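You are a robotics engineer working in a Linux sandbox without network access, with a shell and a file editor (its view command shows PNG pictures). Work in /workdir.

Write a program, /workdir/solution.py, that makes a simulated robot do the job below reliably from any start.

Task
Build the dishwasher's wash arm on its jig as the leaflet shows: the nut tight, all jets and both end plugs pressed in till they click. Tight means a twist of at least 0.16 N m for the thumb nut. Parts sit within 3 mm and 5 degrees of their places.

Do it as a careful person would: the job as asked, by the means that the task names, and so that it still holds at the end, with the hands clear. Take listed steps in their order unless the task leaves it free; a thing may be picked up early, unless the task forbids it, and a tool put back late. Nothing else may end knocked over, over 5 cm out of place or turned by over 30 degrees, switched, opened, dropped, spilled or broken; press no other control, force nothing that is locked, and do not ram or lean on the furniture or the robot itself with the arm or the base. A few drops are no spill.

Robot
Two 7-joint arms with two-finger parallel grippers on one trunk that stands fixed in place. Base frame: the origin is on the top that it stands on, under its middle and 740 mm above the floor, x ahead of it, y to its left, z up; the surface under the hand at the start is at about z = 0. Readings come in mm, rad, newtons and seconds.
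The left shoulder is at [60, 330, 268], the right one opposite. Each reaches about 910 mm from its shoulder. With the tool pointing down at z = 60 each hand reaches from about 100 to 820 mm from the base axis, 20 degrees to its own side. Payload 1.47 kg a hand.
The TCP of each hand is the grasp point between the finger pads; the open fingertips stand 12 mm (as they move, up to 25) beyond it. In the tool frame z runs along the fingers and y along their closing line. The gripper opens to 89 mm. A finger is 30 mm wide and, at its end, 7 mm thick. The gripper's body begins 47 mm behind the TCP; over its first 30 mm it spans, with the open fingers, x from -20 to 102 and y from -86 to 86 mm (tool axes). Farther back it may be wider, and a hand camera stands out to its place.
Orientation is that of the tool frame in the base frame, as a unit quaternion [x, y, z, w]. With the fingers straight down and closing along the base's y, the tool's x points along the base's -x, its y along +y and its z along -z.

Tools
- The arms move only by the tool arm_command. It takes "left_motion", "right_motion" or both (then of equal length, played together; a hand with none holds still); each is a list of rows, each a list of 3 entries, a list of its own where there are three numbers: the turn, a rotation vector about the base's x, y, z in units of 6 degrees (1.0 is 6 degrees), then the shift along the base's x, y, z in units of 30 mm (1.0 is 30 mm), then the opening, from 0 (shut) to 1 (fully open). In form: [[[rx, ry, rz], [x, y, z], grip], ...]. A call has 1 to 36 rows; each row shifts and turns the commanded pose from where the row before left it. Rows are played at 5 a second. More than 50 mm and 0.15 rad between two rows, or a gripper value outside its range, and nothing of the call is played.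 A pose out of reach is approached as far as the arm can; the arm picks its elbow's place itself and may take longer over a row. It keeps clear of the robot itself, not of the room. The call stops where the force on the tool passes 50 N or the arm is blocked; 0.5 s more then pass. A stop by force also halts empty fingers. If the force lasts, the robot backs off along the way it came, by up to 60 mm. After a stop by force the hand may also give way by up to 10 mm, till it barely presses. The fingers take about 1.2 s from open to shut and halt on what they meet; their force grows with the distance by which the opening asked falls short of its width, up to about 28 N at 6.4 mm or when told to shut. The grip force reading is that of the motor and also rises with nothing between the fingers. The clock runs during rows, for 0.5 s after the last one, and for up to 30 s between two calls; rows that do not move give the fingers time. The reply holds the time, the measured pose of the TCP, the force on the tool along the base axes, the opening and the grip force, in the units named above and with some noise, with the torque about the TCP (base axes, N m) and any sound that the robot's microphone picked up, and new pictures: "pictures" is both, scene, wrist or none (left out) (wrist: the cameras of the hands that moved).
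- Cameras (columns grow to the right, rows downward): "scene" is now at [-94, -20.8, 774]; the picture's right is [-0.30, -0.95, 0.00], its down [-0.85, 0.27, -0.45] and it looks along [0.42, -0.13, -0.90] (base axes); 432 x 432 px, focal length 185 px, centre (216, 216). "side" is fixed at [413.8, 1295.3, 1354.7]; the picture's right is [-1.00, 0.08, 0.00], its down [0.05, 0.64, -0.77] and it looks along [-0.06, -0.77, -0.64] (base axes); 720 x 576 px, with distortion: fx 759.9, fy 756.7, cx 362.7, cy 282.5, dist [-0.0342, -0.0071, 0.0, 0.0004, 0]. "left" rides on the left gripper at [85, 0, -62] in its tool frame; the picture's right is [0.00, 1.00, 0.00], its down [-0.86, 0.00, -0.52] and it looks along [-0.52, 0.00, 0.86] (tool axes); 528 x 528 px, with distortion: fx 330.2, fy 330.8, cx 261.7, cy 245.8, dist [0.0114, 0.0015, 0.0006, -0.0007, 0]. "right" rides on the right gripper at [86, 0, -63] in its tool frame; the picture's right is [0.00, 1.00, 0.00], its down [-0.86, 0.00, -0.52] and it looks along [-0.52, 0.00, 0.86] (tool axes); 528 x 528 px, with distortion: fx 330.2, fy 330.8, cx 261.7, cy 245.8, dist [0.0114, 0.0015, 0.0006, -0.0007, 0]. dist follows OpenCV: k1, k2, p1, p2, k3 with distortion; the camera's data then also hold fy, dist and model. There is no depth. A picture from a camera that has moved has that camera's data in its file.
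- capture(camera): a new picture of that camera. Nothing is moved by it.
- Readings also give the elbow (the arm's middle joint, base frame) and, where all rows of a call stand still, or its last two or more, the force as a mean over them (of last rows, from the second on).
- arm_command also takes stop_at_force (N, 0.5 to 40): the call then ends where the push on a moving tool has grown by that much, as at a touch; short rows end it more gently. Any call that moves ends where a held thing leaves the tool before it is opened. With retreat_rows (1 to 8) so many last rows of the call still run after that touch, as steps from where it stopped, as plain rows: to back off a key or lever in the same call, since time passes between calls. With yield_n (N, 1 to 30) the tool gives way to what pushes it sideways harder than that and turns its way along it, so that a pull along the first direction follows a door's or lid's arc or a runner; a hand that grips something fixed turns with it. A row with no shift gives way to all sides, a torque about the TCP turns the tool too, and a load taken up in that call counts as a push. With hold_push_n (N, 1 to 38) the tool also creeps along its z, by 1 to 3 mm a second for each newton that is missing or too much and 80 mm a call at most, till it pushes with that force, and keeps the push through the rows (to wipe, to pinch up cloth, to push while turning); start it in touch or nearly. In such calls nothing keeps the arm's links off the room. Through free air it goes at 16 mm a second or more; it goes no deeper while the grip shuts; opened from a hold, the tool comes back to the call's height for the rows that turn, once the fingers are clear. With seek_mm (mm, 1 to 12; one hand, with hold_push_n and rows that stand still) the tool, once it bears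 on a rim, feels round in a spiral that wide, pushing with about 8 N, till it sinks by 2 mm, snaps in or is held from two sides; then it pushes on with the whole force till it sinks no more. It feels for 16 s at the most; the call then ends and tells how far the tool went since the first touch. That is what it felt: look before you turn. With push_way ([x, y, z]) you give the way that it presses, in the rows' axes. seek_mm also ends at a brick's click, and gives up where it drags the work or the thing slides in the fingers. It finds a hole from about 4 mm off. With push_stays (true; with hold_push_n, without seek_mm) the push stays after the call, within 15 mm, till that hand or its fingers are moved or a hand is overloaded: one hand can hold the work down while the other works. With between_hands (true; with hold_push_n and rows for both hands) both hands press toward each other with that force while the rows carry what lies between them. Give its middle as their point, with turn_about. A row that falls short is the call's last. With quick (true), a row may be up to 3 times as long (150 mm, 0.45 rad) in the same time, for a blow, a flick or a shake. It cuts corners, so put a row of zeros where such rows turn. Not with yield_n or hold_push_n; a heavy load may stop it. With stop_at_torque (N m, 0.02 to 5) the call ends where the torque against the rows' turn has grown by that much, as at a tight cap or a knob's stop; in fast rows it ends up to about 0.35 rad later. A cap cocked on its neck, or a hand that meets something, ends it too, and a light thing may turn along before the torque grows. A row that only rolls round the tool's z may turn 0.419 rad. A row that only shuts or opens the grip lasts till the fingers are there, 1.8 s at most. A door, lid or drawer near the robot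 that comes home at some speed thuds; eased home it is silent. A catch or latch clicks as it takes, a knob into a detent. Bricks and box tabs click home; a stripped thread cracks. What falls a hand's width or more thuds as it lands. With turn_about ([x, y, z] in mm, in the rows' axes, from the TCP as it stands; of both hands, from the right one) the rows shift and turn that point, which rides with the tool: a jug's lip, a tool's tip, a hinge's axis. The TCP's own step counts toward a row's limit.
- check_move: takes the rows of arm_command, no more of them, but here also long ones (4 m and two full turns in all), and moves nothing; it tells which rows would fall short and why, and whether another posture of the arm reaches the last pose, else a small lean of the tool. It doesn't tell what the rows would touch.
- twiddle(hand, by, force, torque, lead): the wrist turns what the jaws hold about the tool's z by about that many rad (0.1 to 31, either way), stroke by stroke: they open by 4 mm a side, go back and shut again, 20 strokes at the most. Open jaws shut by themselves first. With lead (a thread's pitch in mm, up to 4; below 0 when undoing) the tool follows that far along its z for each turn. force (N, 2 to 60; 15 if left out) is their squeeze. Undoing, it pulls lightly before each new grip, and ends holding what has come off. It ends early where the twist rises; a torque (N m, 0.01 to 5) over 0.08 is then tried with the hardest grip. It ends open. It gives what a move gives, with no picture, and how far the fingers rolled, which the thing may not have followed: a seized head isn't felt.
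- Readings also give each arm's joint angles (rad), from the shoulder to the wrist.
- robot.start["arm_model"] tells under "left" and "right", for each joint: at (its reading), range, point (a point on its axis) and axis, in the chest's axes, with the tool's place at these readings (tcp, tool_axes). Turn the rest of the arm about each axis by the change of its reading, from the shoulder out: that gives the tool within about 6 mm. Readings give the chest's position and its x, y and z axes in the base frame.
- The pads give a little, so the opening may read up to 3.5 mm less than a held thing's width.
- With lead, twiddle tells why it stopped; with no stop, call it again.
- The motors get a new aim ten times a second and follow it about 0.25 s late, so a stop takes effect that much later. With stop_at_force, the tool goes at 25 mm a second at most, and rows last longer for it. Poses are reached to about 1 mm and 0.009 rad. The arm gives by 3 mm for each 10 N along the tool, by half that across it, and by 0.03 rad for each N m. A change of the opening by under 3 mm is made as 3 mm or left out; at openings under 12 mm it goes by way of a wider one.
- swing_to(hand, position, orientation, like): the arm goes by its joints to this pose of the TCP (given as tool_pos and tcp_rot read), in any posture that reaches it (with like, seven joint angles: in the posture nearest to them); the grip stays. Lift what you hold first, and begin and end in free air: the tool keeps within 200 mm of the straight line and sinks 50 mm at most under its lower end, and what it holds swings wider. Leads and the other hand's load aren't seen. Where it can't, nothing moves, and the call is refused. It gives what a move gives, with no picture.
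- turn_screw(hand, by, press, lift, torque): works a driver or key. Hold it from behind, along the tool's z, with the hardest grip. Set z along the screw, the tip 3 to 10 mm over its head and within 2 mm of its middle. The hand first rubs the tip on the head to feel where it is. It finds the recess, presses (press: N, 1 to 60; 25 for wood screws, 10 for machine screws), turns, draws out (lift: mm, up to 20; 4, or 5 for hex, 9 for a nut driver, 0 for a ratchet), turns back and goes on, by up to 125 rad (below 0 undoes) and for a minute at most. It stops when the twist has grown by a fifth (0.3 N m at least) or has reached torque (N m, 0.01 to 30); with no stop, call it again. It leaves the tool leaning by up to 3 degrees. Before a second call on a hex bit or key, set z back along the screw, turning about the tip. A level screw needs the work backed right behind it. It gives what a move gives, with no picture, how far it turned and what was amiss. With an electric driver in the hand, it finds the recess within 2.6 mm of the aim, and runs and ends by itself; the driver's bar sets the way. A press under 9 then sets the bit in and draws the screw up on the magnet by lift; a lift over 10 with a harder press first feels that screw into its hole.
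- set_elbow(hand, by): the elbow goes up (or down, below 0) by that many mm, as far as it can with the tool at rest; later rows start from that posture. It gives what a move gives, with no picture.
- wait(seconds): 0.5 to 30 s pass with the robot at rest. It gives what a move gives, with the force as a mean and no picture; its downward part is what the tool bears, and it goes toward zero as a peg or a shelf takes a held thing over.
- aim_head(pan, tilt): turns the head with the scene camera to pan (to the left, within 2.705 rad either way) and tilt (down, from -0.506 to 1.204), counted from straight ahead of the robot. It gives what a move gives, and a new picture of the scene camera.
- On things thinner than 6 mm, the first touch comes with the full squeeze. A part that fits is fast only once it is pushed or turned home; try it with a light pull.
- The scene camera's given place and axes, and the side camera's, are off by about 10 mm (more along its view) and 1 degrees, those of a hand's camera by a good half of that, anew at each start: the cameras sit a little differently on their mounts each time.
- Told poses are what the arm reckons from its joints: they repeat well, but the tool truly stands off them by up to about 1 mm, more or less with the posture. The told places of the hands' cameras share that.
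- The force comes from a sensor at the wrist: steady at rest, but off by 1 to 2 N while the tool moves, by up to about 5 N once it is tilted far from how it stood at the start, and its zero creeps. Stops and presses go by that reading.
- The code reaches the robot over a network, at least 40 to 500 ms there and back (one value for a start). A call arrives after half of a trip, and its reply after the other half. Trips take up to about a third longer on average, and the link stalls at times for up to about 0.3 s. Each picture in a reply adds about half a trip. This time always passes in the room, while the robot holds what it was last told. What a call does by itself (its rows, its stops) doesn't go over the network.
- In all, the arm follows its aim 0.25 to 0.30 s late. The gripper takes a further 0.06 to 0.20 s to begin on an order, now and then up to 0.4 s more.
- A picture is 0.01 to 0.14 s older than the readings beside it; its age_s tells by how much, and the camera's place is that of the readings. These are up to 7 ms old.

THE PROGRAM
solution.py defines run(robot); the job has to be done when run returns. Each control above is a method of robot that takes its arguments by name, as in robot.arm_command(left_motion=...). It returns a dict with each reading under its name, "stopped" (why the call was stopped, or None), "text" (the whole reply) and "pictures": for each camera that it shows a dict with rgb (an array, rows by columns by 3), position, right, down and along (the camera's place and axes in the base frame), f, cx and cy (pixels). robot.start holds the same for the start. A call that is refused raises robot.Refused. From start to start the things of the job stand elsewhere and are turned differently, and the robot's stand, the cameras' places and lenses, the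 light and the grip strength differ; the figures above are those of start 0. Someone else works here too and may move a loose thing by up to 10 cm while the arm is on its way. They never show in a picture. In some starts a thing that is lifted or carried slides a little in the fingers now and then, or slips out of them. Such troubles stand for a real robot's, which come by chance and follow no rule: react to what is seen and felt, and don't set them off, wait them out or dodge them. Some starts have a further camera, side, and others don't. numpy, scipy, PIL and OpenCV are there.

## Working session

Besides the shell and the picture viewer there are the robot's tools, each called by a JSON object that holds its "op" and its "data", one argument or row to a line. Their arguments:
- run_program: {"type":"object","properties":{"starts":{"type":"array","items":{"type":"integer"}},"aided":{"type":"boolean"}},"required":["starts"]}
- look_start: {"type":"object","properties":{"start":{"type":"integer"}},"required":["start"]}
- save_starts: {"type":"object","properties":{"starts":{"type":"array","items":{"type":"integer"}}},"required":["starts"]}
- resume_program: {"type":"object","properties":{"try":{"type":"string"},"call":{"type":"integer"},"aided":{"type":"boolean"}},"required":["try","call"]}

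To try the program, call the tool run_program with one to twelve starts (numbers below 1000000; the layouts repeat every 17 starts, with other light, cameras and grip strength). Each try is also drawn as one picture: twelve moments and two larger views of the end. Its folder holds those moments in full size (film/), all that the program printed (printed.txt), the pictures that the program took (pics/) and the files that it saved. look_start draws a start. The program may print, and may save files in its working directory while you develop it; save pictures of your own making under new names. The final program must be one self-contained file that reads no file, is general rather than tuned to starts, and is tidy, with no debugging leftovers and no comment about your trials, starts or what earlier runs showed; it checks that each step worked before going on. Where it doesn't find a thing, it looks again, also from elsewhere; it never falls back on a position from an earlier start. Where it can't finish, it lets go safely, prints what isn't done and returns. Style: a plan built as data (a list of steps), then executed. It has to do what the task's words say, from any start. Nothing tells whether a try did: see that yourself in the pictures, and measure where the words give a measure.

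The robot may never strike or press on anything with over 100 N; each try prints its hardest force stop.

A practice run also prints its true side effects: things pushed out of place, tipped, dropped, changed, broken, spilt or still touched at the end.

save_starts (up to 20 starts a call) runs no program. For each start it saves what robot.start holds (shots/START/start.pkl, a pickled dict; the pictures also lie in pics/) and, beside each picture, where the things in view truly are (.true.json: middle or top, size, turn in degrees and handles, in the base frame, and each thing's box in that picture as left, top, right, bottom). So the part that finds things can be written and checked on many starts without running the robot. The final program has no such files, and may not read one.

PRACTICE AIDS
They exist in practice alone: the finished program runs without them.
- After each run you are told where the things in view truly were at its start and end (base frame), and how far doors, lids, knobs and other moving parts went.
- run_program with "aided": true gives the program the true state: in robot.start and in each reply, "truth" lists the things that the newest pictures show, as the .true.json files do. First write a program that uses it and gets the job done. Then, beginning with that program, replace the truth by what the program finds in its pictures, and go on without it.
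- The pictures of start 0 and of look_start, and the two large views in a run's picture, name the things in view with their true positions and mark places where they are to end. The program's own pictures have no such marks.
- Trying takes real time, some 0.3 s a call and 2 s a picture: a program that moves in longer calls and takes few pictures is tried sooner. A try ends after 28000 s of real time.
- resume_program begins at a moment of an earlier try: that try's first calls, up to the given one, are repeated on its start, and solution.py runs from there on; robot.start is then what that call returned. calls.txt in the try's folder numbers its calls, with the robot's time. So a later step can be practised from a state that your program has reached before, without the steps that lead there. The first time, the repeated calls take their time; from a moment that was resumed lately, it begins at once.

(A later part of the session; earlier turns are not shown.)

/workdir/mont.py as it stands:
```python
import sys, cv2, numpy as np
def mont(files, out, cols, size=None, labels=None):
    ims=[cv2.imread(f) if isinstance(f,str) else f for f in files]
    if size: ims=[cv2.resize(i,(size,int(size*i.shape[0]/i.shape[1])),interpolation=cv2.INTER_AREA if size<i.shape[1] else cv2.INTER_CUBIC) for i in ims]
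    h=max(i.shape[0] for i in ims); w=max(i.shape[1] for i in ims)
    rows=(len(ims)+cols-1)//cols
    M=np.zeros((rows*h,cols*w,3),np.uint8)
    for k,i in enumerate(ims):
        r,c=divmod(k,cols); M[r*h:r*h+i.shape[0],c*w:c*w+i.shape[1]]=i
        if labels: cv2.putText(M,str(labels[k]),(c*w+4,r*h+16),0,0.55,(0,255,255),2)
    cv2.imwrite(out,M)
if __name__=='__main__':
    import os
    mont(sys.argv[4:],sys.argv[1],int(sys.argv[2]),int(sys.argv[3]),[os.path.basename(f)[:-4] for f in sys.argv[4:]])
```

```bash
cd /workdir && cat dev/p4.py
```

```text
# ------------------------------------------------------------------------------------ the bench

class Bench:
    """What is known of the things on the work top."""

    def __init__(self, kinds):
        self.parts = [Part(kind) for kind in kinds]
        self.arm = next(part for part in self.parts if part.kind is WASH_ARM)
        self.jig = None
        self.jig_solids, self.leaflet, self.tray, self.clutter, self.wall = [], [], [], [], []

    def having(self, state, kind=None):
        return [part for part in self.parts if part.state == state and kind in (None, part.kind)]

    def part_solids(self, *without):
        return [solid for part in self.parts if part.state != "lost" and part not in without
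                for solid in part.solids()]

    def solids(self, *without):
        """All obstacles that stand on the work top, but for some parts."""
        fixed = ROBOT_SOLIDS + self.jig_solids + self.leaflet + self.tray + self.clutter + self.wall
        return fixed + self.part_solids(*without)

    def assembly(self):
        """The room that the finished wash arm takes up."""
        return [Solid(self.jig, (-20, -ARM_END, ARM_SEAT), (20, ARM_END, ARM_TOP + 16)),
                Solid(self.jig, (-27, -90, ARM_SEAT), (27, 90, NUT_SEAT + NUT.height))]

    def scans(self, views, kind, *without):
        """Scans for one kind of part, in which the other known things are not mistaken for it."""
        printed, stand = self.leaflet[:1], self.leaflet[1:]
        screens = ROBOT_SOLIDS + self.jig_solids + self.tray + stand + self.part_solids(*without)
        if kind is PLUG:
            return [Scan(view, kind, printed + screens, []) for view in views]
        alike = (RING, ORANGE_JET) if kind in (RING, ORANGE_JET) else (kind,)
        unlike = [part for part in self.parts if part.kind not in alike]
        ignored = printed + self.part_solids(*unlike, *self.having("fitted", RING), *without)
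        return [Scan(view, kind, ignored, screens) for view in views]

    def levels(self, point_at):
        """The heights of the surfaces that a line of sight meets; `point_at` follows that line."""
        tops = {PLATE_TOP: self.jig_solids[:1], TRAY_TOP: self.tray,
                ARM_TOP: self.arm.solids() if self.arm.state == "fitted" else []}
        found = [level for level, solids in tops.items()
                 if clearance(point_at(level + 8)[None] - 9 * UP, solids) < 2
                 and level_distance(point_at(level + 8), self.jig.p) > 14]
        spot = point_at(8)
        in_reach = spot[0] > 0 and any(np.linalg.norm(spot - p) < REACH for p in SHOULDERS.values())
        if in_reach and clearance(spot[None], self.jig_solids[:1] + self.tray + self.leaflet) > 0:
            found.append(0.0)
        return found

    def seat(self, kind, y):
        """The place of a jet on top of the wash arm, or of a plug in one of its ends."""
        if kind is PLUG:
            outward = turn_onto(UP, [0, np.sign(y), 0])
            return self.arm.pose * Pose([0, y, WASH_ARM.height / 2], outward)
        return hole_pose(self.arm.pose, y)

    def perches(self, kind):
        """The poses in which a part may be on the spindle or in an end of the wash arm."""
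        mounted = self.arm.state == "fitted"
        if kind is PLUG and mounted:
            return [self.seat(kind, end * (ARM_END + gap)) for end in (-1, 1) for gap in (0, 7)]
        levels = {NUT: (NUT_SEAT, SPINDLE_TOP - 3.5),
                  RING: (ARM_TOP if mounted else COLLAR_TOP, SPINDLE_SHOULDER, SPINDLE_TOP)}
        return [self.jig.shifted(level * UP) for level in levels.get(kind, ())]

    def note(self, part, pose):
        part.pose, part.state = pose, "loose"
        self.clutter = [solid for solid in self.clutter if part.distance_to(solid) > 0]

    def note_clutter(self, views):
        """Takes dark things that do not belong to the job as obstacles."""
        grid = level_grid(self.jig.p + [0, 200, 25], 500, 10.0)
        dark, seen = np.zeros((2, *grid.shape[:2]))
        for scan in self.scans(views, PLUG):
            pixels = scan.view.project(grid.reshape(-1, 3))
            shown = scan.view.shows(pixels, scan.blind).reshape(seen.shape)
            dark += shown & map_coordinates(scan.mask, pixels.T[::-1], order=0).reshape(seen.shape)
            seen += shown
        for _, _, cells in blobs(dark > 0.7 * np.maximum(seen, 1), 12):
            (x, y), radius = cv2.minEnclosingCircle(np.float32(grid[cells][:, :2]))
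            solid = post(Pose([x, y, 0]), radius + 5, 0, 65)
            if radius < 110 and all(part.distance_to(solid) > 15 for part in self.having("loose")):
                self.clutter.append(solid)

    def note_tray(self, jets):
        """Takes the place round some jets as their tray."""
        places = self.jig.inverse()([jet.pose.p for jet in jets])[:, :2]
        low, high = places.min(0) - TRAY_RIM, places.max(0) + TRAY_RIM
        self.tray = [Solid(self.jig, (*low, 0), (*high, TRAY_TOP))]
        self.clutter = [solid for solid in self.clutter if clearance(solid.hull, self.tray) > 15]

    def free_spots(self, hand):
        """Open places on the work top for what a hand holds, those near and easy to reach first."""
        if hand.part.kind is WASH_ARM:
            return [self.jig([x, y, 0])
                    for y in (0, 50, -40, 120, 200) for x in (-115, -140, -170, -100)]
        solids, rated = self.solids(hand.part) + self.assembly(), []
        for x, y in itertools.product(range(-220, 61, 20), range(-160, 381, 20)):
            spot = self.jig([x, y, 0])
            room, span = clearance(spot + [[0, 0, 5], [0, 0, 45]], solids, 70), hand.span(spot)
            if room > 35 and 230 < span < REACH:
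                cost = np.linalg.norm(spot - hand.pose.p) - 8 * room + 5 * max(320 - span, 0)
                rated.append((cost, spot))
        return [spot for _, spot in sorted(rated, key=lambda pair: pair[0])]


# --------------------------------------------------------------------------------------- grasps

APPROACH = 92.0
CARRY_HEIGHT = 46.0
TIP_GAP = 1.8
TURN_FROM, TURN_TO = -60.0, 30.0


@dataclass
class Grasp:
    """A tool pose, the least and greatest width that the fingers may meet, and their opening."""
    tool: Pose
    widths: tuple
    opening: float
    cost: float

    @property
    def hover(self):
        return self.tool.shifted(-APPROACH * self.tool.axis)


def grasp_at(point, floor, yaw, pitch, offset, widths, gap, cost):
    """A grasp with the fingertips down at `floor`, and `point` at `offset` along the tool's x."""
    R = attitude(yaw, pitch)
    corner = min((R @ [x - offset, 0, 0])[2] for x in (-15, 15))
    depth = (point[2] + corner - floor) / -R[2, 2]
    tool = Pose(point - R @ [offset, 0, fingertip(widths[0]) - depth], R)
    return Grasp(tool, widths, widths[1] + 2 * gap, cost + abs(pitch) + 3 * (7 - gap))


def floor_under(part):
    """The height down to which the fingers may reach beside a part."""
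    return part.pose(part.kind.pieces()[0])[:, 2].min() + TIP_GAP


def head_middle(part):
    return part.pose((part.kind.height - part.kind.taper) / 2 * UP)


def wash_arm_grasps(part):
    """Grasps across the wash arm's middle. They lean or stay high where the jig is in the way."""
    widths = (WASH_ARM.height if part.upset else 2 * WASH_ARM.radius,) * 2
    yaws = bearing(part.pose.R[:, 1]) + np.array([0, 180])
    for gap, rise, yaw, pitch in itertools.product((7, 4), (0, 4, 9), yaws, (0, -14, -28, -38)):
        yield grasp_at(part.middle, part.middle[2] - 9 + rise, yaw, pitch, 0, widths, gap,
                       3 * rise + abs(wrap(yaw - 90)) / 9)


def fitting_grasps(part):
    """Grasps that leave free the faces on which a small part is fitted."""
    kind, floor, widths = part.kind, floor_under(part), (2 * part.kind.radius,) * 2
    for gap in (7, 3.5):
        if kind is PLUG:
            for yaw, offset in ((180, -17), (0, 17)):
                yield grasp_at(part.pose.p, floor, bearing(part.pose.axis) + yaw, 0, offset,
                               widths, gap, 20 * (offset > 0))
        else:
            rise, pitches = (2.2, (0,)) if kind is NUT else (0, (0, -12, -24))
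            for yaw, pitch in itertools.product(range(0, 360, 15), pitches):
                yield grasp_at(part.pose(4 * UP), floor + rise, yaw, pitch, pitch / 2.4,
                               widths, gap, abs(wrap(yaw - 90)) / 15)


def edge_offset(point, floor, pitch, depth):
    """The offset with which leaning fingers come down to the floor and `depth` beyond a point."""
    slope = np.radians(abs(pitch))
    from_edge = (point[2] - floor - depth * np.cos(slope)) / np.sin(slope)
    return -np.sign(pitch) * min(from_edge - 15, 5)


def fetching_grasps(part):
    """Grasps that are only good enough to take a small part to a better place."""
    kind, floor, lying = part.kind, floor_under(part), part.pose.lying
    anchors = [head_middle(part)]
    if lying and kind.stem:
        anchors += [part.pose(z * UP) for z in (kind.height - kind.taper - 1, 1 - kind.stem / 2)]
    for (rank, anchor), swing in itertools.product(enumerate(anchors), range(0, 360, 15)):
        yaw = swing + bearing(part.pose.axis) * lying
        side = heading(yaw + 90)
        across = part.pose(part.points()) @ side
        point = anchor + side * ((across.max() + across.min()) / 2 - anchor @ side)
        widths = (2 * kind.stem_radius or kind.height, across.max() - across.min())
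        cost = 15 * rank + lying * (0 if swing % 180 == 0 else 10 if swing % 90 == 0 else 40)
        styles = [(0, 0, 0), (0, 11, 0), (0, -11, 0), (0, 11, 3.5), (0, -11, 3.5), (-7, 0, 1.5)]
        styles += [(pitch, edge_offset(point, floor, pitch, 4), 0) for pitch in (20, -20, -45, -62)]
        for gap, (pitch, offset, rise) in itertools.product((7, 3.5), styles):
            yield grasp_at(point, floor + rise, yaw, pitch, offset, widths, gap,
                           cost + abs(offset) + 4 * rise)


def turning_grasps(part):
    """Grasps from which a quarter turn of the hand brings an upset part toward its proper rest."""
    point, floor = head_middle(part), floor_under(part)
    offset = edge_offset(point, floor, TURN_FROM, 2.2)
    for yaw in [bearing(part.pose.axis)] if part.pose.lying else range(0, 360, 15):
        yield grasp_at(point, floor, yaw, TURN_FROM, offset, (2 * part.kind.radius,) * 2, 7, 0)


def useful_grasps(part):
    """The grasps from which a part can be fitted, or else righted."""
    if part.kind is WASH_ARM:
        return [] if part.askew and not part.upset else wash_arm_grasps(part)
    return turning_grasps(part) if part.upset else fitting_grasps(part)


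def awkwardness(hand, tool):
    """A cost for tool poses near the limits of the arm; infinite where it should not go."""
    roll = abs(hand.posture(tool)[0][6])
    strain = max(hand.strain(tool), hand.strain(tool.shifted(50 * UP)))
    if hand.span(tool.p) > REACH or strain > 0 or roll > 172:
        return np.inf
    other_shoulder = hand.shoulder * [1, -1, 1]
    crowding = 205 - level_distance(tool.p - WRIST_TO_TCP * tool.axis, other_shoulder)
    return 3 * max(roll - 150, 0) + max(crowding, 0)


def rank_grasps(hand, part, grasps, solids):
    """The grasps that the hand has room for and has not often tried in vain, the best first."""
    ranked, bodies = [], {}
    near = [solid for solid in solids if part.distance_to(solid) < 330]
    for grasp in grasps:
        cost = grasp.cost + awkwardness(hand, grasp.tool)
        if cost == np.inf:
            continue
        if grasp.opening not in bodies:
            bodies[grasp.opening] = gripper_points(grasp.opening)
        points = grasp.tool(bodies[grasp.opening])
        raised = np.maximum(points, [-np.inf, -np.inf, floor_under(part) + 6.5])
        room = clearance(raised, near, 8)
        tried = sum(tool.error_to(grasp.tool)[1] < 20 for tool in part.tried_grasps)
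        if room > 1 and clearance(points, near, 1) > 0.3 and tried < 4:
            ranked.append((cost + 5 * (8 - room) + 25 * tried, grasp))
    for _, grasp in sorted(ranked, key=lambda pair: pair[0]):
        way_in = [grasp.tool.toward(grasp.hover, share) for share in (0.15, 0.35, 0.6, 1)]
        body = bodies[grasp.opening]
        if all(hand.strain(pose) <= 0 and clearance(pose(body), near, 2) > 1 for pose in way_in):
            yield grasp


# -------------------------------------------------------------------------------------- the job

PARKED = {"left": Pose([400, 420, 340], attitude(90)),
          "right": Pose([480, -500, 340], attitude(90))}
OVERVIEW = [Pose([x, y, z], attitude(0, pitch)) for x, y, z, pitch in (
    (410, 100, 320, -15), (220, 20, 300, -20), (250, -190, 290, -20), (330, -120, 320, 25))]
MORE_OVERVIEW = [Pose([x, y, z], attitude(yaw, pitch)) for x, y, z, yaw, pitch in (
    (330, 0, 340, 0, 25), (330, -240, 340, 0, 25), (280, -60, 340, 90, -25),
    (280, -260, 320, 90, -25))]
# Views as distance, yaw and pitch. A search counts the yaw from the line of the arm.
CALIBRATION_VIEWS = ((250, 45, 5), (260, 110, -28), (240, 180, -10), (250, 250, 0), (205, 90, -5),
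                     (270, 140, 10), (270, 300, -15))
SEARCH_VIEWS = ((300, 120, -18), (300, 240, -18), (260, 180, 5), (260, 50, 5), (260, 310, 5),
                (300, 120, 10), (300, 240, 10))
GOOD_MATCH = 0.62
# The offsets at which a stem is tried round its hole: the nearest first, and the middle twice.
PROBES = sorted(((1.4 * i, 1.4 * j) for i in range(-2, 3) for j in range(-3, 4)),
                key=lambda probe: np.hypot(1.3 * probe[0], probe[1]))[:23]
PROBES.insert(3, (0, 0))
LANE = 76.0
NUT_TWIST, NUT_PITCH = 0.25, 1.25
MISHAPS = (Trouble, ValueError, LookupError, ArithmeticError, cv2.error)


class Job:
    """The two hands at the bench, and everything that they can do there."""

    def __init__(self, robot, kinds):
        readings = dict(robot.start)
        self.hands = {side: Hand(robot, side, readings) for side in SHOULDERS}
        self.bench = Bench(kinds)
        self.attempt = 0

    # Getting about

    def low_routes(self, hand, goal):
        """Lists of stations that carry a part low, along a lane beside the jig, to a goal."""
        here, jig, top = hand.pose, self.bench.jig, max(hand.pose.p[2], goal.p[2])
        ways = [[here.toward(goal, max(1 - LANE / (level_distance(goal.p, here.p) + 1), 0)).p]]
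        for x in (-LANE, LANE):
            first, last = (jig([x, jig.inverse()(pose.p)[1], 0]) for pose in (here, goal))
            ways += [[last], [first, last]]

        def cost(vias):
            legs = list(zip([here.p] + vias, vias + [goal.p]))
            nearest = min(hand.span(a + k * (b - a)) for a, b in legs for k in (0, 0.25, 0.5, 0.75))
            return sum(level_distance(a, b) for a, b in legs) + 5 * max(280 - nearest, 0)

        for *vias, last in sorted(ways, key=cost):
            low = [Pose(via, here.R) for via in vias] + [Pose(last, goal.R)]
            yield ([pose.at_height(here.p[2]) for pose in low]
< truncated lines 300-587 >
...nnot be reached."""
        grasps = wash_arm_grasps(part) if part.kind is WASH_ARM else fetching_grasps(part)
        if not self.grip(hand, part, grasps):
            return False
        self.lift(hand)
        self.put_aside(hand, user)
        return True

    def turn_over(self, hand):
        """Gives the held part a quarter turn and puts it down. The wash arm is only tipped."""
        self.lift(hand)
        self.draw_back(hand, 70)
        R, face = attitude(angles(hand.pose.R)[0], TURN_TO), hand.pose.R @ hand.hold.axis
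        if hand.part.kind is WASH_ARM:
            R = turn_onto(face, unit(face + 1.2 * UP)) @ hand.pose.R
        places = itertools.product(self.bench.free_spots(hand)[:60], (0, 45, -45, 90, -90, 180))
        if not any(self.set_down(hand, spot, turn(swing * UP) @ R) for spot, swing in places):
            raise Trouble(f"there is no room to turn the {hand.part.kind.name} over")

    def take(self, hand, kind):
        """Picks up a part of one kind for fitting, having righted or freed it if need be."""
        def urgency(part):
            distance = np.linalg.norm(part.pose.p - self.bench.jig.p)
            return not part.upset, round(part.pose.p[2] / 5), distance

        for _ in range(8):
            self.locate_all(hand, kind)
            parts = sorted(self.bench.having("loose", kind), key=urgency)
            for part in parts:
                if self.grip(hand, part, useful_grasps(part)):
                    if not part.upset:
                        self.lift(hand)
                        return
                    self.turn_over(hand)
                    break
                if (part.upset or part is parts[-1]) and self.move_aside(hand, part, hand):
                    break
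            else:
                self.free_up(hand, parts[0])
        raise Trouble(f"no {kind.name} could be picked up")

    def free_up(self, hand, part):
        """Moves a neighbour out of a part's way, or has the other hand bring the part."""
        for neighbour in self.bench.having("loose"):
            is_near = 0 < np.linalg.norm(neighbour.middle - part.middle) < 45
            if is_near and self.move_aside(hand, neighbour, hand):
                return
        helper = self.other(hand)
        self.park(hand)
        if not helper.mount.any():
            self.calibrate(helper, [])
        brought = self.move_aside(helper, part, hand)
        self.park(helper)
        if not brought:
            part.state, part.tried_grasps = "lost", []
            raise Trouble(f"the {part.kind.name} is out of reach")

    def tool_for(self, hand, seat, swings):
        """The best tool pose that puts the held part on a seat, turned by one of the swings."""
        body, solids = gripper_points(hand.width + 12), self.bench.solids(hand.part)

        def cost(tool):
            return (awkwardness(hand, tool) - 5 * clearance(tool(body), solids, 8)
                    + abs(wrap(angles(tool.R)[0] - 90)) / 15)

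        tools = [seat * Pose(R=turn(swing * UP)) * hand.hold.inverse() for swing in swings]
        return min(tools, key=cost)

    def onto_spindle(self, hand, seat, rest):
        """Lowers the held part over the spindle until it is `rest` above its seat."""
        tool = self.tool_for(hand, seat, range(0, 360, 180 if hand.part.kind is WASH_ARM else 15))
        above = tool.shifted((SPINDLE_TOP + 9 - seat.p[2]) * UP)
        self.must_travel(hand, above.shifted(4 * UP))
        hand.go(above, within=0.6)
        for radius in (3, 4, 6, None):
            hand.feel((tool.p[2] + rest - 5 - hand.pose.p[2]) * UP, 4, 3)
            gap = hand.pose.p[2] - tool.p[2] - rest
            if gap < 1.5 or (gap < 5 and radius != 3):
                return
            if radius:
                hand.seek(-UP, 8, radius)
        hand.go(above)
        raise Trouble(f"the {hand.part.kind.name} did not go onto the spindle")

    def insert(self, hand, seat):
        """Dabs the held part's stem round its hole until it enters, presses it in and lets go.

        Returns whether it clicked.
        """
        kind, way = hand.part.kind, -seat.axis
        if kind is PLUG:
            R = attitude(bearing(way) + (0 if hand.hold.axis[0] > 0 else 180))
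            tool = Pose(seat.p - R @ hand.hold.p, R)
        else:
            tool = self.tool_for(hand, seat, range(0, 360, 15))
        clear = tool.shifted(-(kind.stem + (28 if kind is PLUG else 13)) * way)
        self.must_travel(hand, clear)
        width, rim = hand.width, kind.stem - 4
        for across, along in PROBES:
            aim = tool.shifted(across * tool.R[:, 1] + along * np.cross(way, tool.R[:, 1]))
            hand.go(aim.shifted(-(rim + 9) * way), within=0.6)
            hand.feel(aim.p - 2 * way - hand.pose.p, 5, 2)
            gap = hand.press(aim, way, rim)
            stray = np.linalg.norm(np.cross(hand.pose.p - aim.p, way))
            if hand.clicked or (gap < rim and stray < 4):
                self.release(hand).pose = seat
                return hand.clicked
            hand.shift(-(max(rim - gap, 0) + 6) * way)
            if gap < rim or abs(hand.width - width) > 1.5 or abs(width - 2 * kind.radius) > 1.5:
                break
            rim = max(rim, gap - 4)
        hand.go(clear)
        raise Trouble(f"the {kind.name} did not go into its hole")

    def press_with_fingertips(self, hand, part, seat):
        """Presses a part that is in its hole.

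        Returns whether it clicked, or has stood firm in its seat under several full presses.
        """
        way, sideways = -seat.axis, part.kind is PLUG
        R = attitude(bearing(way) if sideways else 90)
        contact = [-15, 0, fingertip(0) - 8] if sideways else [0, 0, fingertip(0)]
        tool = Pose(seat(part.kind.height * UP) - R @ contact, R)
        hand.jaws(0)
        self.must_travel(hand, tool.shifted(-25 * way))
        touched = hand.feel(tool.p + 4 * way - hand.pose.p, 5, 3)
        if touched and hand.press(tool, way) < 1.5:
            part.pressed_home += 1
        hand.go(tool.shifted(-25 * way))
        return hand.clicked or part.pressed_home >= 3

    def recover(self, hand):
        """Brings a hand back to empty and clear after some trouble."""
        if hand.part:
            self.lift(hand)
            self.put_aside(hand, hand)
        hand.jaws(max(hand.width, 40))
        self.draw_back(hand, 110)

    # The steps of the plan

    def unfold(self, _):
        """Draws the hands in level from the sides of the room, then raises them."""
        for hand in self.hands.values():
            x, y, z = hand.pose.p
            hand.go(Pose([max(x, 330), np.clip(y, -500, 500), z], hand.pose.R))
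            hand.go(hand.pose.at_height(max(z, 340)))

    def survey(self, hand):
        """Finds the wash arm, the leaflet, the jig and the small parts that lie about."""
        bench, views, pose, leaflet = self.bench, [], None, None
        for poses in (OVERVIEW, MORE_OVERVIEW):
            if not (pose and leaflet):
                views += self.views(hand, poses)
                finds = [find_wash_arm(view, 0.0) for view in views]
                pose, _ = max(finds, key=lambda find: len(find[1]), default=(None, {}))
                leaflet = pose and find_leaflet(views, pose)
        if not (pose and leaflet):
            raise Trouble("the wash arm or its leaflet is not to be seen")
        bench.note(bench.arm, pose)
        bench.leaflet = leaflet_solids(leaflet)
        views = self.calibrate(hand, views)
        bench.leaflet = leaflet_solids(find_leaflet(views, pose) or leaflet)
        jig = find_jig(views, bench.arm.pose.p)
        if jig is None:
            raise Trouble("the jig is not to be seen")
        bench.jig = jig.at_height(0)
        bench.jig_solids, bench.wall = jig_solids(bench.jig), [wall_solid(bench.jig)]
        for kind in (RING, NUT, PLUG):
            found = find_parts(bench.scans(views, kind), bench.levels)
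            for part, (match, pose) in zip(bench.having("lost", kind), found):
                if match > GOOD_MATCH + 0.1:
                    bench.note(part, pose)
        bench.note_clutter(views)

    def clear_way(self, hand):
        """Moves the parts that could not be picked up once the wash arm is on the jig."""
        for kind in (RING, NUT, PLUG):
            self.locate_all(hand, kind)
        for part in self.bench.having("loose"):
            user = self.other(hand) if part.kind is PLUG else hand
            solids = self.bench.solids(part) + self.bench.assembly()
            if part.kind in (RING, NUT, PLUG) and not part.upset:
                if not next(rank_grasps(user, part, fitting_grasps(part), solids), None):
                    self.move_aside(hand, part, user)

    def stack(self, hand, kind, level):
        """Puts a ring or the wash arm onto the spindle."""
        seat = self.bench.jig.shifted(level * UP)
        self.locate_all(hand, kind)
        part = next((p for p in self.bench.having("loose", kind) if p.is_at(seat, 2.5, 2)), None)
        if part is None:
            self.take(hand, kind)
            self.onto_spindle(hand, seat, 0)
            part = self.release(hand)
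            part.pose = Pose(seat.p, part.pose.R if kind is WASH_ARM else seat.R)
            self.draw_back(hand, level + 75)
            self.check_place(hand, part)
            if not part.is_at(seat, 2.5, 2):
                part.state = "lost"
                raise Trouble(f"the {kind.name} does not sit in its place")
        part.state = "fitted"

    def screw_on(self, hand, kind, level):
        """Starts the nut on the thread and turns it until it is tight."""
        seat = self.bench.jig.shifted(level * UP)
        self.locate_all(hand, kind)
        nut, = self.bench.having("loose", kind)
        if not nut.is_at(seat, 4, 10):
            self.take(hand, kind)
            self.onto_spindle(hand, seat, 8.5)
        elif not self.grip(hand, nut, fitting_grasps(nut)):
            raise Trouble("the nut on the spindle cannot be reached")
        hand.part_with("loose")
        tight = any(hand.order("twiddle", hand=hand.side, by=31, force=20, torque=NUT_TWIST,
                               lead=NUT_PITCH)["stopped"] for _ in range(4))
        tight = tight and "torque asked" in hand.readings["stopped"]
        hand.opening, nut.pose = hand.width, seat
        self.draw_back(hand, level + 75)
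        self.check_place(hand, nut)
        if not (tight and nut.is_at(seat, 2.5, 2)):
            nut.state = "lost"
            raise Trouble("the nut is not tight")
        nut.state = "fitted"

    def measure_wash_arm(self, hand):
        """Calibrates on the mounted wash arm; views over its two halves pin down its direction."""
        aims = [hole_pose(self.bench.arm.pose, y).p + [0, 15, 0] for y in (-115, 115)]
        self.calibrate(hand, list(self.views(hand, [viewpoint(aim, 205, 90, 0) for aim in aims])))

    def find_jets(self, hand):
        """Finds the jets and the tray that they stand in, beyond an end of the jig."""
        bench, jets = self.bench, []
        for offset in ((0, -290), (0, -400), (-150, -250), (150, -330), (0, 290)):
            views = self.two_views(hand, bench.jig([*offset, TRAY_TOP]), 250)
            for kind in JETS if views else ():
                found = find_parts(bench.scans(views, kind), lambda _: [TRAY_TOP])
                for part, (match, pose) in zip(bench.having("lost", kind), found):
                    if match > GOOD_MATCH:
                        bench.note(part, pose)
                        jets.append(part)
            if jets:
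                bench.note_tray(jets)
                return
        raise Trouble("the jets are not to be seen")

    def press_in(self, hand, kind, y):
        """Presses a jet into a hole on top of the wash arm, or a plug into one of its ends."""
        seat = self.bench.seat(kind, y)
        self.locate_all(hand, kind)
        part = next((p for p in self.bench.having("loose", kind) if p.is_at(seat, 5, 8.5)), None)
        clicked = False
        if part is None:
            self.take(hand, kind)
            part = hand.part
            clicked = self.insert(hand, seat)
        if not clicked and not self.press_with_fingertips(hand, part, seat):
            part.state = "lost"
            raise Trouble(f"the {kind.name} did not click in")
        part.pose, part.state = seat, "fitted"

    # Carrying out the plan

    def perform(self, step):
        """Carries out a step, trying again after trouble. Returns whether it is done."""
        hand = self.hands[step.side]
        for self.attempt in range(step.tries):
            try:
                if self.attempt:
                    self.recover(hand)
                if step.action is not Job.unfold:
                    self.park(self.other(hand))
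                step.action(self, hand, *step.details)
                return True
            except MISHAPS as trouble:
                print(f"{step.name}: {trouble}")
                if isinstance(trouble, DeadEnd):
                    break
        return False

    def finish(self):
        """Puts down whatever is held and takes the hands clear."""
        for hand in self.hands.values():
            with suppress(*MISHAPS):
                if hand.part:
                    self.recover(hand)
            with suppress(*MISHAPS):
                if hand.part:
                    hand.feel(-hand.pose.p[2] * UP)
                    self.release(hand)
                self.park(hand)


@dataclass
class Step:
    """An action of the job for one hand. The details of a fitting begin with the kind of part."""
    name: str
    side: str
    action: object
    details: tuple = ()
    tries: int = 15


PLAN = [
    Step("raise the hands", "left", Job.unfold, tries=2),
    Step("look over the work top", "left", Job.survey, tries=3),
    Step("clear the way for the wash arm", "left", Job.clear_way),
    Step("lower ring", "left", Job.stack, (RING, COLLAR_TOP)),
    Step("wash arm", "left", Job.stack, (WASH_ARM, ARM_SEAT)),
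    Step("upper ring", "left", Job.stack, (RING, ARM_TOP)),
    Step("thumb nut", "left", Job.screw_on, (NUT, NUT_SEAT)),
    Step("measure the wash arm's holes", "right", Job.measure_wash_arm, tries=3),
    Step("find the jets", "right", Job.find_jets, tries=2),
    *(Step(f"blue jet at {y} mm", "right", Job.press_in, (BLUE_JET, y))
      for y in (112, 77, 42, -42, -77, -112)),
    *(Step(f"orange jet at {y} mm", "right", Job.press_in, (ORANGE_JET, y))
      for y in (152, -152)),
    *(Step(f"end plug at {y:.0f} mm", "right", Job.press_in, (PLUG, y))
      for y in (ARM_END, -ARM_END)),
]


def run(robot):
    job = Job(robot, [step.details[0] for step in PLAN if step.details])
    left_over = list(itertools.dropwhile(job.perform, PLAN))
    job.finish()
    if left_over:
        print("Not done: " + ", ".join(step.name for step in left_over))
    else:
        print("The wash arm is built.")
```

```bash
cd /workdir && ls runs/029_start48 | head -20; ls runs/029_start48 | wc -l; cat runs/029_start48/printed.txt | tail -40; cat dev/off.py; cat dev/t29.py
```

```text
calls.txt
film
film.png
log.txt
pics
printed.txt
solution.py
v008.pkl
v012.pkl
v015.pkl
v018.pkl
v021.pkl
v025.pkl
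v030.pkl
v033.pkl
v037.pkl
v042.pkl
v058.pkl
v076.pkl
v081.pkl
127
blue jet at 42 mm: the blue jet slipped out
blue jet at -112 mm: the blue jet slipped out
orange jet at 152 mm: the orange jet slipped out
orange jet at 152 mm: the orange jet slipped out
orange jet at -152 mm: the orange jet is out of reach
orange jet at -152 mm: the orange jet is out of reach
orange jet at -152 mm: the orange jet is out of reach
orange jet at -152 mm: the orange jet is out of reach
orange jet at -152 mm: the orange jet is out of reach
orange jet at -152 mm: the orange jet is out of reach
orange jet at -152 mm: the orange jet is out of reach
orange jet at -152 mm: the orange jet is out of reach
orange jet at -152 mm: the orange jet is out of reach
orange jet at -152 mm: the orange jet is out of reach
orange jet at -152 mm: the orange jet is out of reach
orange jet at -152 mm: the orange jet is out of reach
orange jet at -152 mm: the orange jet is out of reach
orange jet at -152 mm: the orange jet is out of reach
orange jet at -152 mm: the orange jet is out of reach
Not done: orange jet at -152 mm, end plug at 190 mm, end plug at -190 mm
import sys,pickle,glob,time,os
sys.path.insert(0,'/workdir'); sys.path.insert(0,'/workdir/dev')
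for f in ('p1','p2','p3','p4'): exec(compile(open(f'/workdir/dev/{f}.py').read(),f,'exec'))
from mont import mont
np.set_printoptions(precision=2,suppress=True,linewidth=170)
KINDS={k.name:k for k in (RING,NUT,PLUG,BLUE_JET,ORANGE_JET,WASH_ARM)}
def unplain(o):
    if isinstance(o,tuple) and len(o)==2 and isinstance(o[0],str):
        if o[0]=='Kind': return KINDS[o[1]]
        x=object.__new__(globals()[o[0]]); x.__dict__.update({k:unplain(v) for k,v in o[1].items()})
        if o[0]=='Solid': x.low,x.high=x.hull.min(0),x.hull.max(0)
        if o[0]=='Bench': x.arm=next(p for p in x.parts if p.kind is WASH_ARM)
        return x
    return [unplain(v) for v in o] if isinstance(o,list) else o
def load(run,n=None,mount=None):
    d=pickle.load(open(run if n is None else f'/workdir/runs/{run}/v{n:03d}.pkl','rb')); d['rgb']=cv2.imdecode(d['rgb'],1)
    v=View(d,Pose(d['tool_pos'],Rotation.from_quat(d['tcp_rot']).as_matrix()),d['width'],d['mount'] if mount is None else mount)
    v.rgb=d['rgb']; v.truth=d.get('truth'); v.bench=unplain(d.get('bench')); v.mount=d['mount']; v.side=d['side']; return v
def show(v,masks=(),gamma=0.7):
    im=(255*(v.rgb[:,:,::-1]/255.)**gamma).astype(np.uint8).copy()
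    for m,c in zip(masks,[(0,255,255),(0,0,255),(0,255,0),(255,0,255),(255,255,0)]*9):
        cv2.drawContours(im,cv2.findContours(m.astype(np.uint8),cv2.RETR_LIST,cv2.CHAIN_APPROX_NONE)[0],-1,c,1)
    return im
def crop(v,c,masks=(),r=50,z=4,gamma=0.6):
    x,y=np.clip(np.round(v.project(np.array(c,float))).astype(int),r,527-r)
    im=(255*(v.rgb[y-r:y+r,x-r:x+r,::-1]/255.)**gamma).astype(np.uint8); im=cv2.resize(im,None,fx=z,fy=z,interpolation=cv2.INTER_CUBIC)
    for m,col in zip(masks,[(0,255,255),(0,0,255),(255,0,0),(0,255,0)]):
        m=cv2.resize(m[y-r:y+r,x-r:x+r].astype(np.uint8),None,fx=z,fy=z,interpolation=cv2.INTER_NEAREST)
        cv2.drawContours(im,cv2.findContours(m,cv2.RETR_LIST,cv2.CHAIN_APPROX_NONE)[0],-1,col,1)
    return im
def true_pose(t):
    k=KINDS[t['name']]; c=np.array(t['centre'],float)
    R=turn_onto(UP,-heading(t['yaw']+90)) if k is PLUG else np.eye(3)
    return Pose(c-R@k.middle,R)
exec(open('/workdir/dev/off.py').read())
v=load('028_start53',333); b=v.bench; b.leaflet=leaflet_solids(b.leaflet[-1].local.inverse())
part=b.having('lost',BLUE_JET)[0]; part.tried_grasps=[]; part.pose=find_parts(b.scans([v],BLUE_JET,part),b.levels)[0][1]
h=Hand(None,'right',{}); S=b.solids(part); R=[]
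for g in fetching_grasps(part):
    P=g.tool(gripper_points(g.opening)); d=[s.distance(P).min() for s in S]; k=int(np.argmin(d))
    R.append((min(d),angles(g.tool.R).round(),awkwardness(h,g.tool),k,g.tool.inverse()(P[S[k].distance(P).argmin()]).round(),round(g.opening)))
for r in sorted(R,key=lambda r:-r[0])[:14]: print(*r)
print(len(ROBOT_SOLIDS),len(b.jig_solids))
v=load('028_start46',254); print([t for t in v.truth if t['name']=='blue jet' and t.get('tilt')])
```

```bash
cd /workdir && sed -n 296,590p dev/p4.py
```

```text
        for *vias, last in sorted(ways, key=cost):
            low = [Pose(via, here.R) for via in vias] + [Pose(last, goal.R)]
            yield ([pose.at_height(here.p[2]) for pose in low]
                   + [low[-1].at_height(top), goal.at_height(top), goal])

    def routes(self, hand, goal):
        """Lists of stations that lead to a goal, the lower and straighter ones first."""
        here, jig = hand.pose, self.bench.jig
        if hand.part:
            yield from self.low_routes(hand, goal)
        for level in (0, max(here.p[2], goal.p[2]), 150, 220, 340):
            start, end = (pose.at_height(max(level, pose.p[2])) for pose in (here, goal))
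            upright = [Pose(pose.p, attitude(angles(pose.R)[0])) for pose in (start, end)]
            yield [start, end, goal]
            if min(start.axis @ -UP, end.axis @ -UP) < 0.95:
                yield [start, *upright, end, goal]
            if jig:
                over_jig = [Pose([jig.p[0], *pose.p[1:]], pose.R) for pose in upright]
                yield [start, *over_jig, end, goal]
            nearest = min(hand.path([start, end]), key=lambda pose: hand.span(pose.p))
            outward = heading(bearing(nearest.p - hand.shoulder))
            yield [start, nearest.shifted(max(400 - hand.span(nearest.p), 0) * outward), end, goal]

    def route(self, hand, goal):
        """The poses along a free way to a goal, or None.

        Only what is close at the ends of the way may be passed closely.
        """
        solids, body = self.bench.solids(hand.part) + [WORK_TOP], hand.body()

        def arm_room(pose):
            return clearance(hand.forearm(pose), self.bench.leaflet, 67)

        if (hand.span(goal.p) > REACH or hand.strain(goal) > 0 or arm_room(goal) < 56
                or clearance(goal(body), solids, 1) < 1):
            return None
        ends = np.concatenate([hand.pose(body), goal(body)])
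        gaps = [(solid, clearance(ends, [solid], 12)) for solid in solids]
        margins = [([solid], gap - 1) for solid, gap in gaps if gap < 12]
        margins.append(([solid for solid, gap in gaps if gap >= 12], 9))
        arm_margin = min(arm_room(hand.pose), arm_room(goal)) - 1
        most_strain = max(hand.strain(hand.pose), 0) + 1

        def is_free(pose):
            points = pose(body)
            return (hand.strain(pose) < most_strain and arm_room(pose) >= arm_margin
                    and all(clearance(points, group, room) >= room for group, room in margins))

        free = (hand.path(stations, 35 if hand.part else 45) for stations in self.routes(hand, goal)
                if all(map(is_free, hand.path(stations, 20))))
        return next(filter(hand.can_follow, free), None)

    def travel(self, hand, goal):
        """Goes to a goal if there is a way, minding the elbow. Returns whether it did."""
        poses = self.route(hand, goal)
        if not poses:
            return False
        while poses:
            folded = [k for k, pose in enumerate(poses) if hand.strain(pose) > -70]
            count = max(folded[0], 4) if folded else len(poses)
            hand.follow(poses[:count])
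            poses = poses[count:]
            room = clearance(hand.pose(hand.body()), self.bench.solids(hand.part), 30)
            if hand.elbow_out > 90 or room >= 30:
                hand.straighten()
        hand.go(goal)
        return True

    def must_travel(self, hand, goal):
        if not self.travel(hand, goal):
            raise Trouble(f"the {hand.side} hand found no free way")

    def draw_back(self, hand, height):
        """Lifts the hand's lowest point to a height, first backing out from under an overhang."""
        here, body, solids = hand.pose, hand.body(), self.bench.solids(hand.part)
        rise = max(height - here(body)[:, 2].min(), 0) * UP
        room = min(clearance(here.shifted(k * rise)(body), solids, 2) for k in (0.4, 0.7, 1))
        if room < 1 and rise[2] > 1 and here.axis[2] > -0.95:
            here = here.shifted(-55 * here.axis)
            hand.go(here)
            rise = max(height - here(body)[:, 2].min(), 0) * UP
        hand.follow(hand.path([here.shifted(rise)], 35, unwind=False))

    def park(self, hand):
        if hand.pose.error_to(PARKED[hand.side])[0] > 10:
            self.must_travel(hand, PARKED[hand.side])

    def other(self, hand):
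        return next(other for other in self.hands.values() if other is not hand)

    # Finding things

    def views(self, hand, poses):
        """Takes a picture from each of the poses that can be reached."""
        for pose in poses:
            hand.opening = FULL_OPENING
            if self.travel(hand, pose):
                yield hand.look()

    def two_views(self, hand, point, distance):
        """Pictures of a place from two sides, which differ from one attempt to the next."""
        outward = bearing(point - hand.shoulder) + (0, 0, 35, -35, 70)[self.attempt % 5]
        poses = [viewpoint(point, distance, outward + yaw, -8) for yaw in (120, 240, 180, 50, 310)]
        return list(itertools.islice(self.views(hand, poses), 2))

    def calibrate(self, hand, views):
        """Fits the camera's mount and the wash arm's pose to the holes in these and more views."""
        arm = self.bench.arm
        aim = arm.pose(WASH_ARM.height * UP) + [45 if arm.state == "loose" else 15, 20, 0]
        poses = [viewpoint(aim, *view) for view in CALIBRATION_VIEWS]
        poses = [pose for pose in poses if hand.span(pose.p) > 270]
        views = views + list(itertools.islice(self.views(hand, poses), 5))
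        sightings = [(view, find_wash_arm(view, arm.pose.p[2], arm.pose)[1]) for view in views]
        sightings = [(view, seen) for view, seen in sightings if seen]
        if len(sightings) < 3:
            raise Trouble("too few holes of the wash arm were seen")
        pose, mount, misfit = adjust(sightings, arm.pose, hand.mount, True)
        if misfit > 0.9:
            raise Trouble("the pictures of the wash arm do not agree")
        arm.pose, hand.mount = pose.at_height(arm.pose.p[2]), mount
        for view in views:
            view.remount(mount)
        return views

    def sight(self, hand, part, views, near=None):
        """The pose in which some pictures show a part, or None.

        Without a pose that it must be `near`, a fair likeness anywhere will do.
        """
        if part.kind is WASH_ARM:
            for level in (0.0, ARM_SEAT):
                pose, seen = find_wash_arm(views[0], level, near)
                if seen:
                    pose, _, misfit = adjust([(views[0], seen)], pose, hand.mount, False)
                    if misfit < 1.2:
                        return pose.at_height(level)
            return find_wash_arm_askew(views[0])
        expected = [near] if near else []
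        if not near or len(views) > 1:
            expected += self.bench.perches(part.kind)
        scans = self.bench.scans(views, part.kind, part)
        for match, pose in find_parts(scans, self.bench.levels, expected):
            if not near or (match > GOOD_MATCH and np.linalg.norm(pose.p - near.p) < 40):
                return pose
        return None

    def search(self, hand, part):
        """Looks for a lost part, first where it was last and then all over the work top."""
        last = part.pose or self.bench.jig.shifted([0, 200, 0])
        places = [self.bench.jig([x, y, 0]) for x in (-170, 40) for y in (-300, -90, 120, 330)]
        places.sort(key=lambda place: np.linalg.norm(place - last.p))
        places.insert(0, last.at_height(0).p)
        poses = []
        for p, v in sorted(np.ndindex(len(places), len(SEARCH_VIEWS)), key=sum):
            distance, yaw, pitch = SEARCH_VIEWS[v]
            outward = bearing(places[p] - hand.shoulder)
            poses.append(viewpoint(places[p], distance, outward + yaw, pitch))
        for view in self.views(hand, poses):
            pose = self.sight(hand, part, [view])
            if pose and part.kind is not WASH_ARM:
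                closer = self.two_views(hand, pose(part.kind.middle), 220)
                pose = self.sight(hand, part, closer or [view], pose)
            if pose:
                self.bench.note(part, pose)
                return
        raise DeadEnd(f"a {part.kind.name} is nowhere to be seen")

    def locate_all(self, hand, kind):
        for part in self.bench.having("lost", kind):
            self.search(hand, part)

    def check_place(self, hand, part):
        """Corrects a part's pose from a picture. Returns its motion from the pose expected.

        An upset part that rests aslant may seem to lie otherwise from here. If it has been
        measured anew since the last try and is still there, that measurement stands.
        """
        expected = part.pose
        pose = self.sight(hand, part, [hand.look()], expected)
        if pose is None or pose.stance != expected.stance or abs(pose.p[2] - expected.p[2]) > 3:
            still_there = pose and level_distance(pose(part.kind.middle), part.middle) < 8
            if still_there and part.upset and len(part.tried_grasps) > 1:
                return Pose()
            part.state = "lost"
            raise Trouble(f"the {part.kind.name} is not where it was")
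        self.bench.note(part, pose)
        if part.kind is not WASH_ARM:
            part.pose = Pose(pose.p, turn_onto(expected.axis, pose.axis) @ expected.R)
        return part.pose * expected.inverse()

    # Handling parts

    def choose_grasp(self, hand, part, grasps):
        """The best of the grasps that the hand has a way to, or None."""
        refused = []
        for grasp in rank_grasps(hand, part, grasps, self.bench.solids(part)):
            if len(refused) < 25 and all(grasp.tool.error_to(other)[1] > 10 for other in refused):
                hand.opening = grasp.opening
                poses = self.route(hand, grasp.hover)
                if poses and hand.can_follow(poses + [grasp.tool]):
                    return grasp
                refused.append(grasp.tool)
        return None

    def grip(self, hand, part, grasps):
        """Closes the fingers on a part. Returns False if none of the grasps can be reached."""
        grasp = self.choose_grasp(hand, part, grasps)
        if grasp is None:
            return False
        part.tried_grasps.append(grasp.tool)
        self.must_travel(hand, grasp.hover)
        tool = grasp.tool if part.askew else self.check_place(hand, part) * grasp.tool
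        distance, swing = tool.error_to(grasp.tool)
        grasp.tool, change = tool, max(distance / 5, swing / 7)
        has_room = change <= 1 or any(rank_grasps(hand, part, [grasp], self.bench.solids(part)))
        if change > 3 or not has_room:
            raise Trouble(f"the {part.kind.name} has moved")
        hand.go(tool.shifted(-28 * tool.axis), within=0.8)
        blocked = hand.feel(tool.p - hand.pose.p, 6) and hand.pose.error_to(tool)[0] > 3
        if not blocked:
            hand.jaws(0)
        if blocked or not grasp.widths[0] - 3 < hand.width < grasp.widths[1] + 3:
            part.state = "lost"
            hand.jaws(grasp.opening)
            hand.go(grasp.hover)
            raise Trouble(f"the fingers missed the {part.kind.name}")
        part.tried_grasps.clear()
        hand.part, hand.hold = part, Pose(hand.pose.p, tool.R).inverse() * part.pose
        hand.hold.p[1] -= hand.hold(part.kind.middle)[1]
        return True

    def lift(self, hand):
        """Raises the held part for carrying. One that is on the jig is first tried lightly."""
        bottom = hand.part.pose(hand.part.points())[:, 2].min()
        on_jig = hand.part.middle[2] > COLLAR_TOP
        if on_jig and hand.feel(6 * UP, 10, 2):
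            part = self.release(hand)
            part.state = "lost"
            raise Trouble(f"the {part.kind.name} does not come away")
        self.draw_back(hand, SPINDLE_TOP + 12 if on_jig else max(CARRY_HEIGHT, bottom + 30))

    def release(self, hand):
        """Opens the fingers and draws back. Returns the part that was held."""
        part = hand.part_with("loose")
        hand.jaws(hand.width + 12)
        self.draw_back(hand, max(part.middle[2] + 45, 70))
        return part

    def set_down(self, hand, spot, R):
        """Puts the held part on the work top with the tool at R. Returns whether it could."""
        middle, lowest = R @ hand.hold(hand.part.kind.middle), (hand.body() @ R.T)[:, 2].min()
        goal = Pose([*(spot - middle)[:2], -lowest], R)
        if awkwardness(hand, goal) > 40 or not self.travel(hand, goal.shifted(25 * UP)):
            return False
        hand.feel(-29 * UP, 3, 3)
        part = self.release(hand)
        part.pose = part.pose.shifted(-part.pose(part.points())[:, 2].min() * UP)
        part.state = "lost" if part.askew else "loose"
        return True

    def put_aside(self, hand, user):
        """Puts the held part where the hand `user` can go on with it, or else in an open place."""
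        part, held = hand.part, hand.pose * hand.hold
        solids = self.bench.solids(part) + self.bench.assembly()
        spots = [s for s in self.bench.free_spots(hand) if level_distance(s, part.middle) > 30]

        def swings(spot):
            if part.kind is WASH_ARM:
                along = wrap(2 * (bearing(self.bench.jig.R[:, 1]) - bearing(held.R[:, 1]))) / 2
                return along, along + 180, along - 20, along + 20
            if part.pose.lying:
                outward = bearing(spot - user.shoulder) - bearing(held.axis)
                return sorted((wrap(outward + twist) for twist in (95, 265, 0)), key=abs)
            return 0, 90, -90

        def handy(spot, swing):
            trial = Part(part.kind, Pose(spot, turn(swing * UP) @ held.R))
            trial.pose.p += spot - trial.middle
            trial.pose.p[2] -= trial.pose(part.points())[:, 2].min()
            grasp = next(rank_grasps(user, trial, useful_grasps(trial), solids), None)
            return grasp and awkwardness(user, grasp.tool) < 40

        places = [(spot, swing) for spot in spots for swing in swings(spot)]
        handy_places = itertools.islice((place for place in places if handy(*place)), 40)
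        for spot, swing in itertools.chain(handy_places, places):
            if self.set_down(hand, spot, turn(swing * UP) @ hand.pose.R):
                return
        raise Trouble(f"there is no place to put the {part.kind.name}")

    def move_aside(self, hand, part, user):
        """Takes a part to a better place. Returns False if it cannot be reached."""
        grasps = wash_arm_grasps(part) if part.kind is WASH_ARM else fetching_grasps(part)
        if not self.grip(hand, part, grasps):
            return False
```

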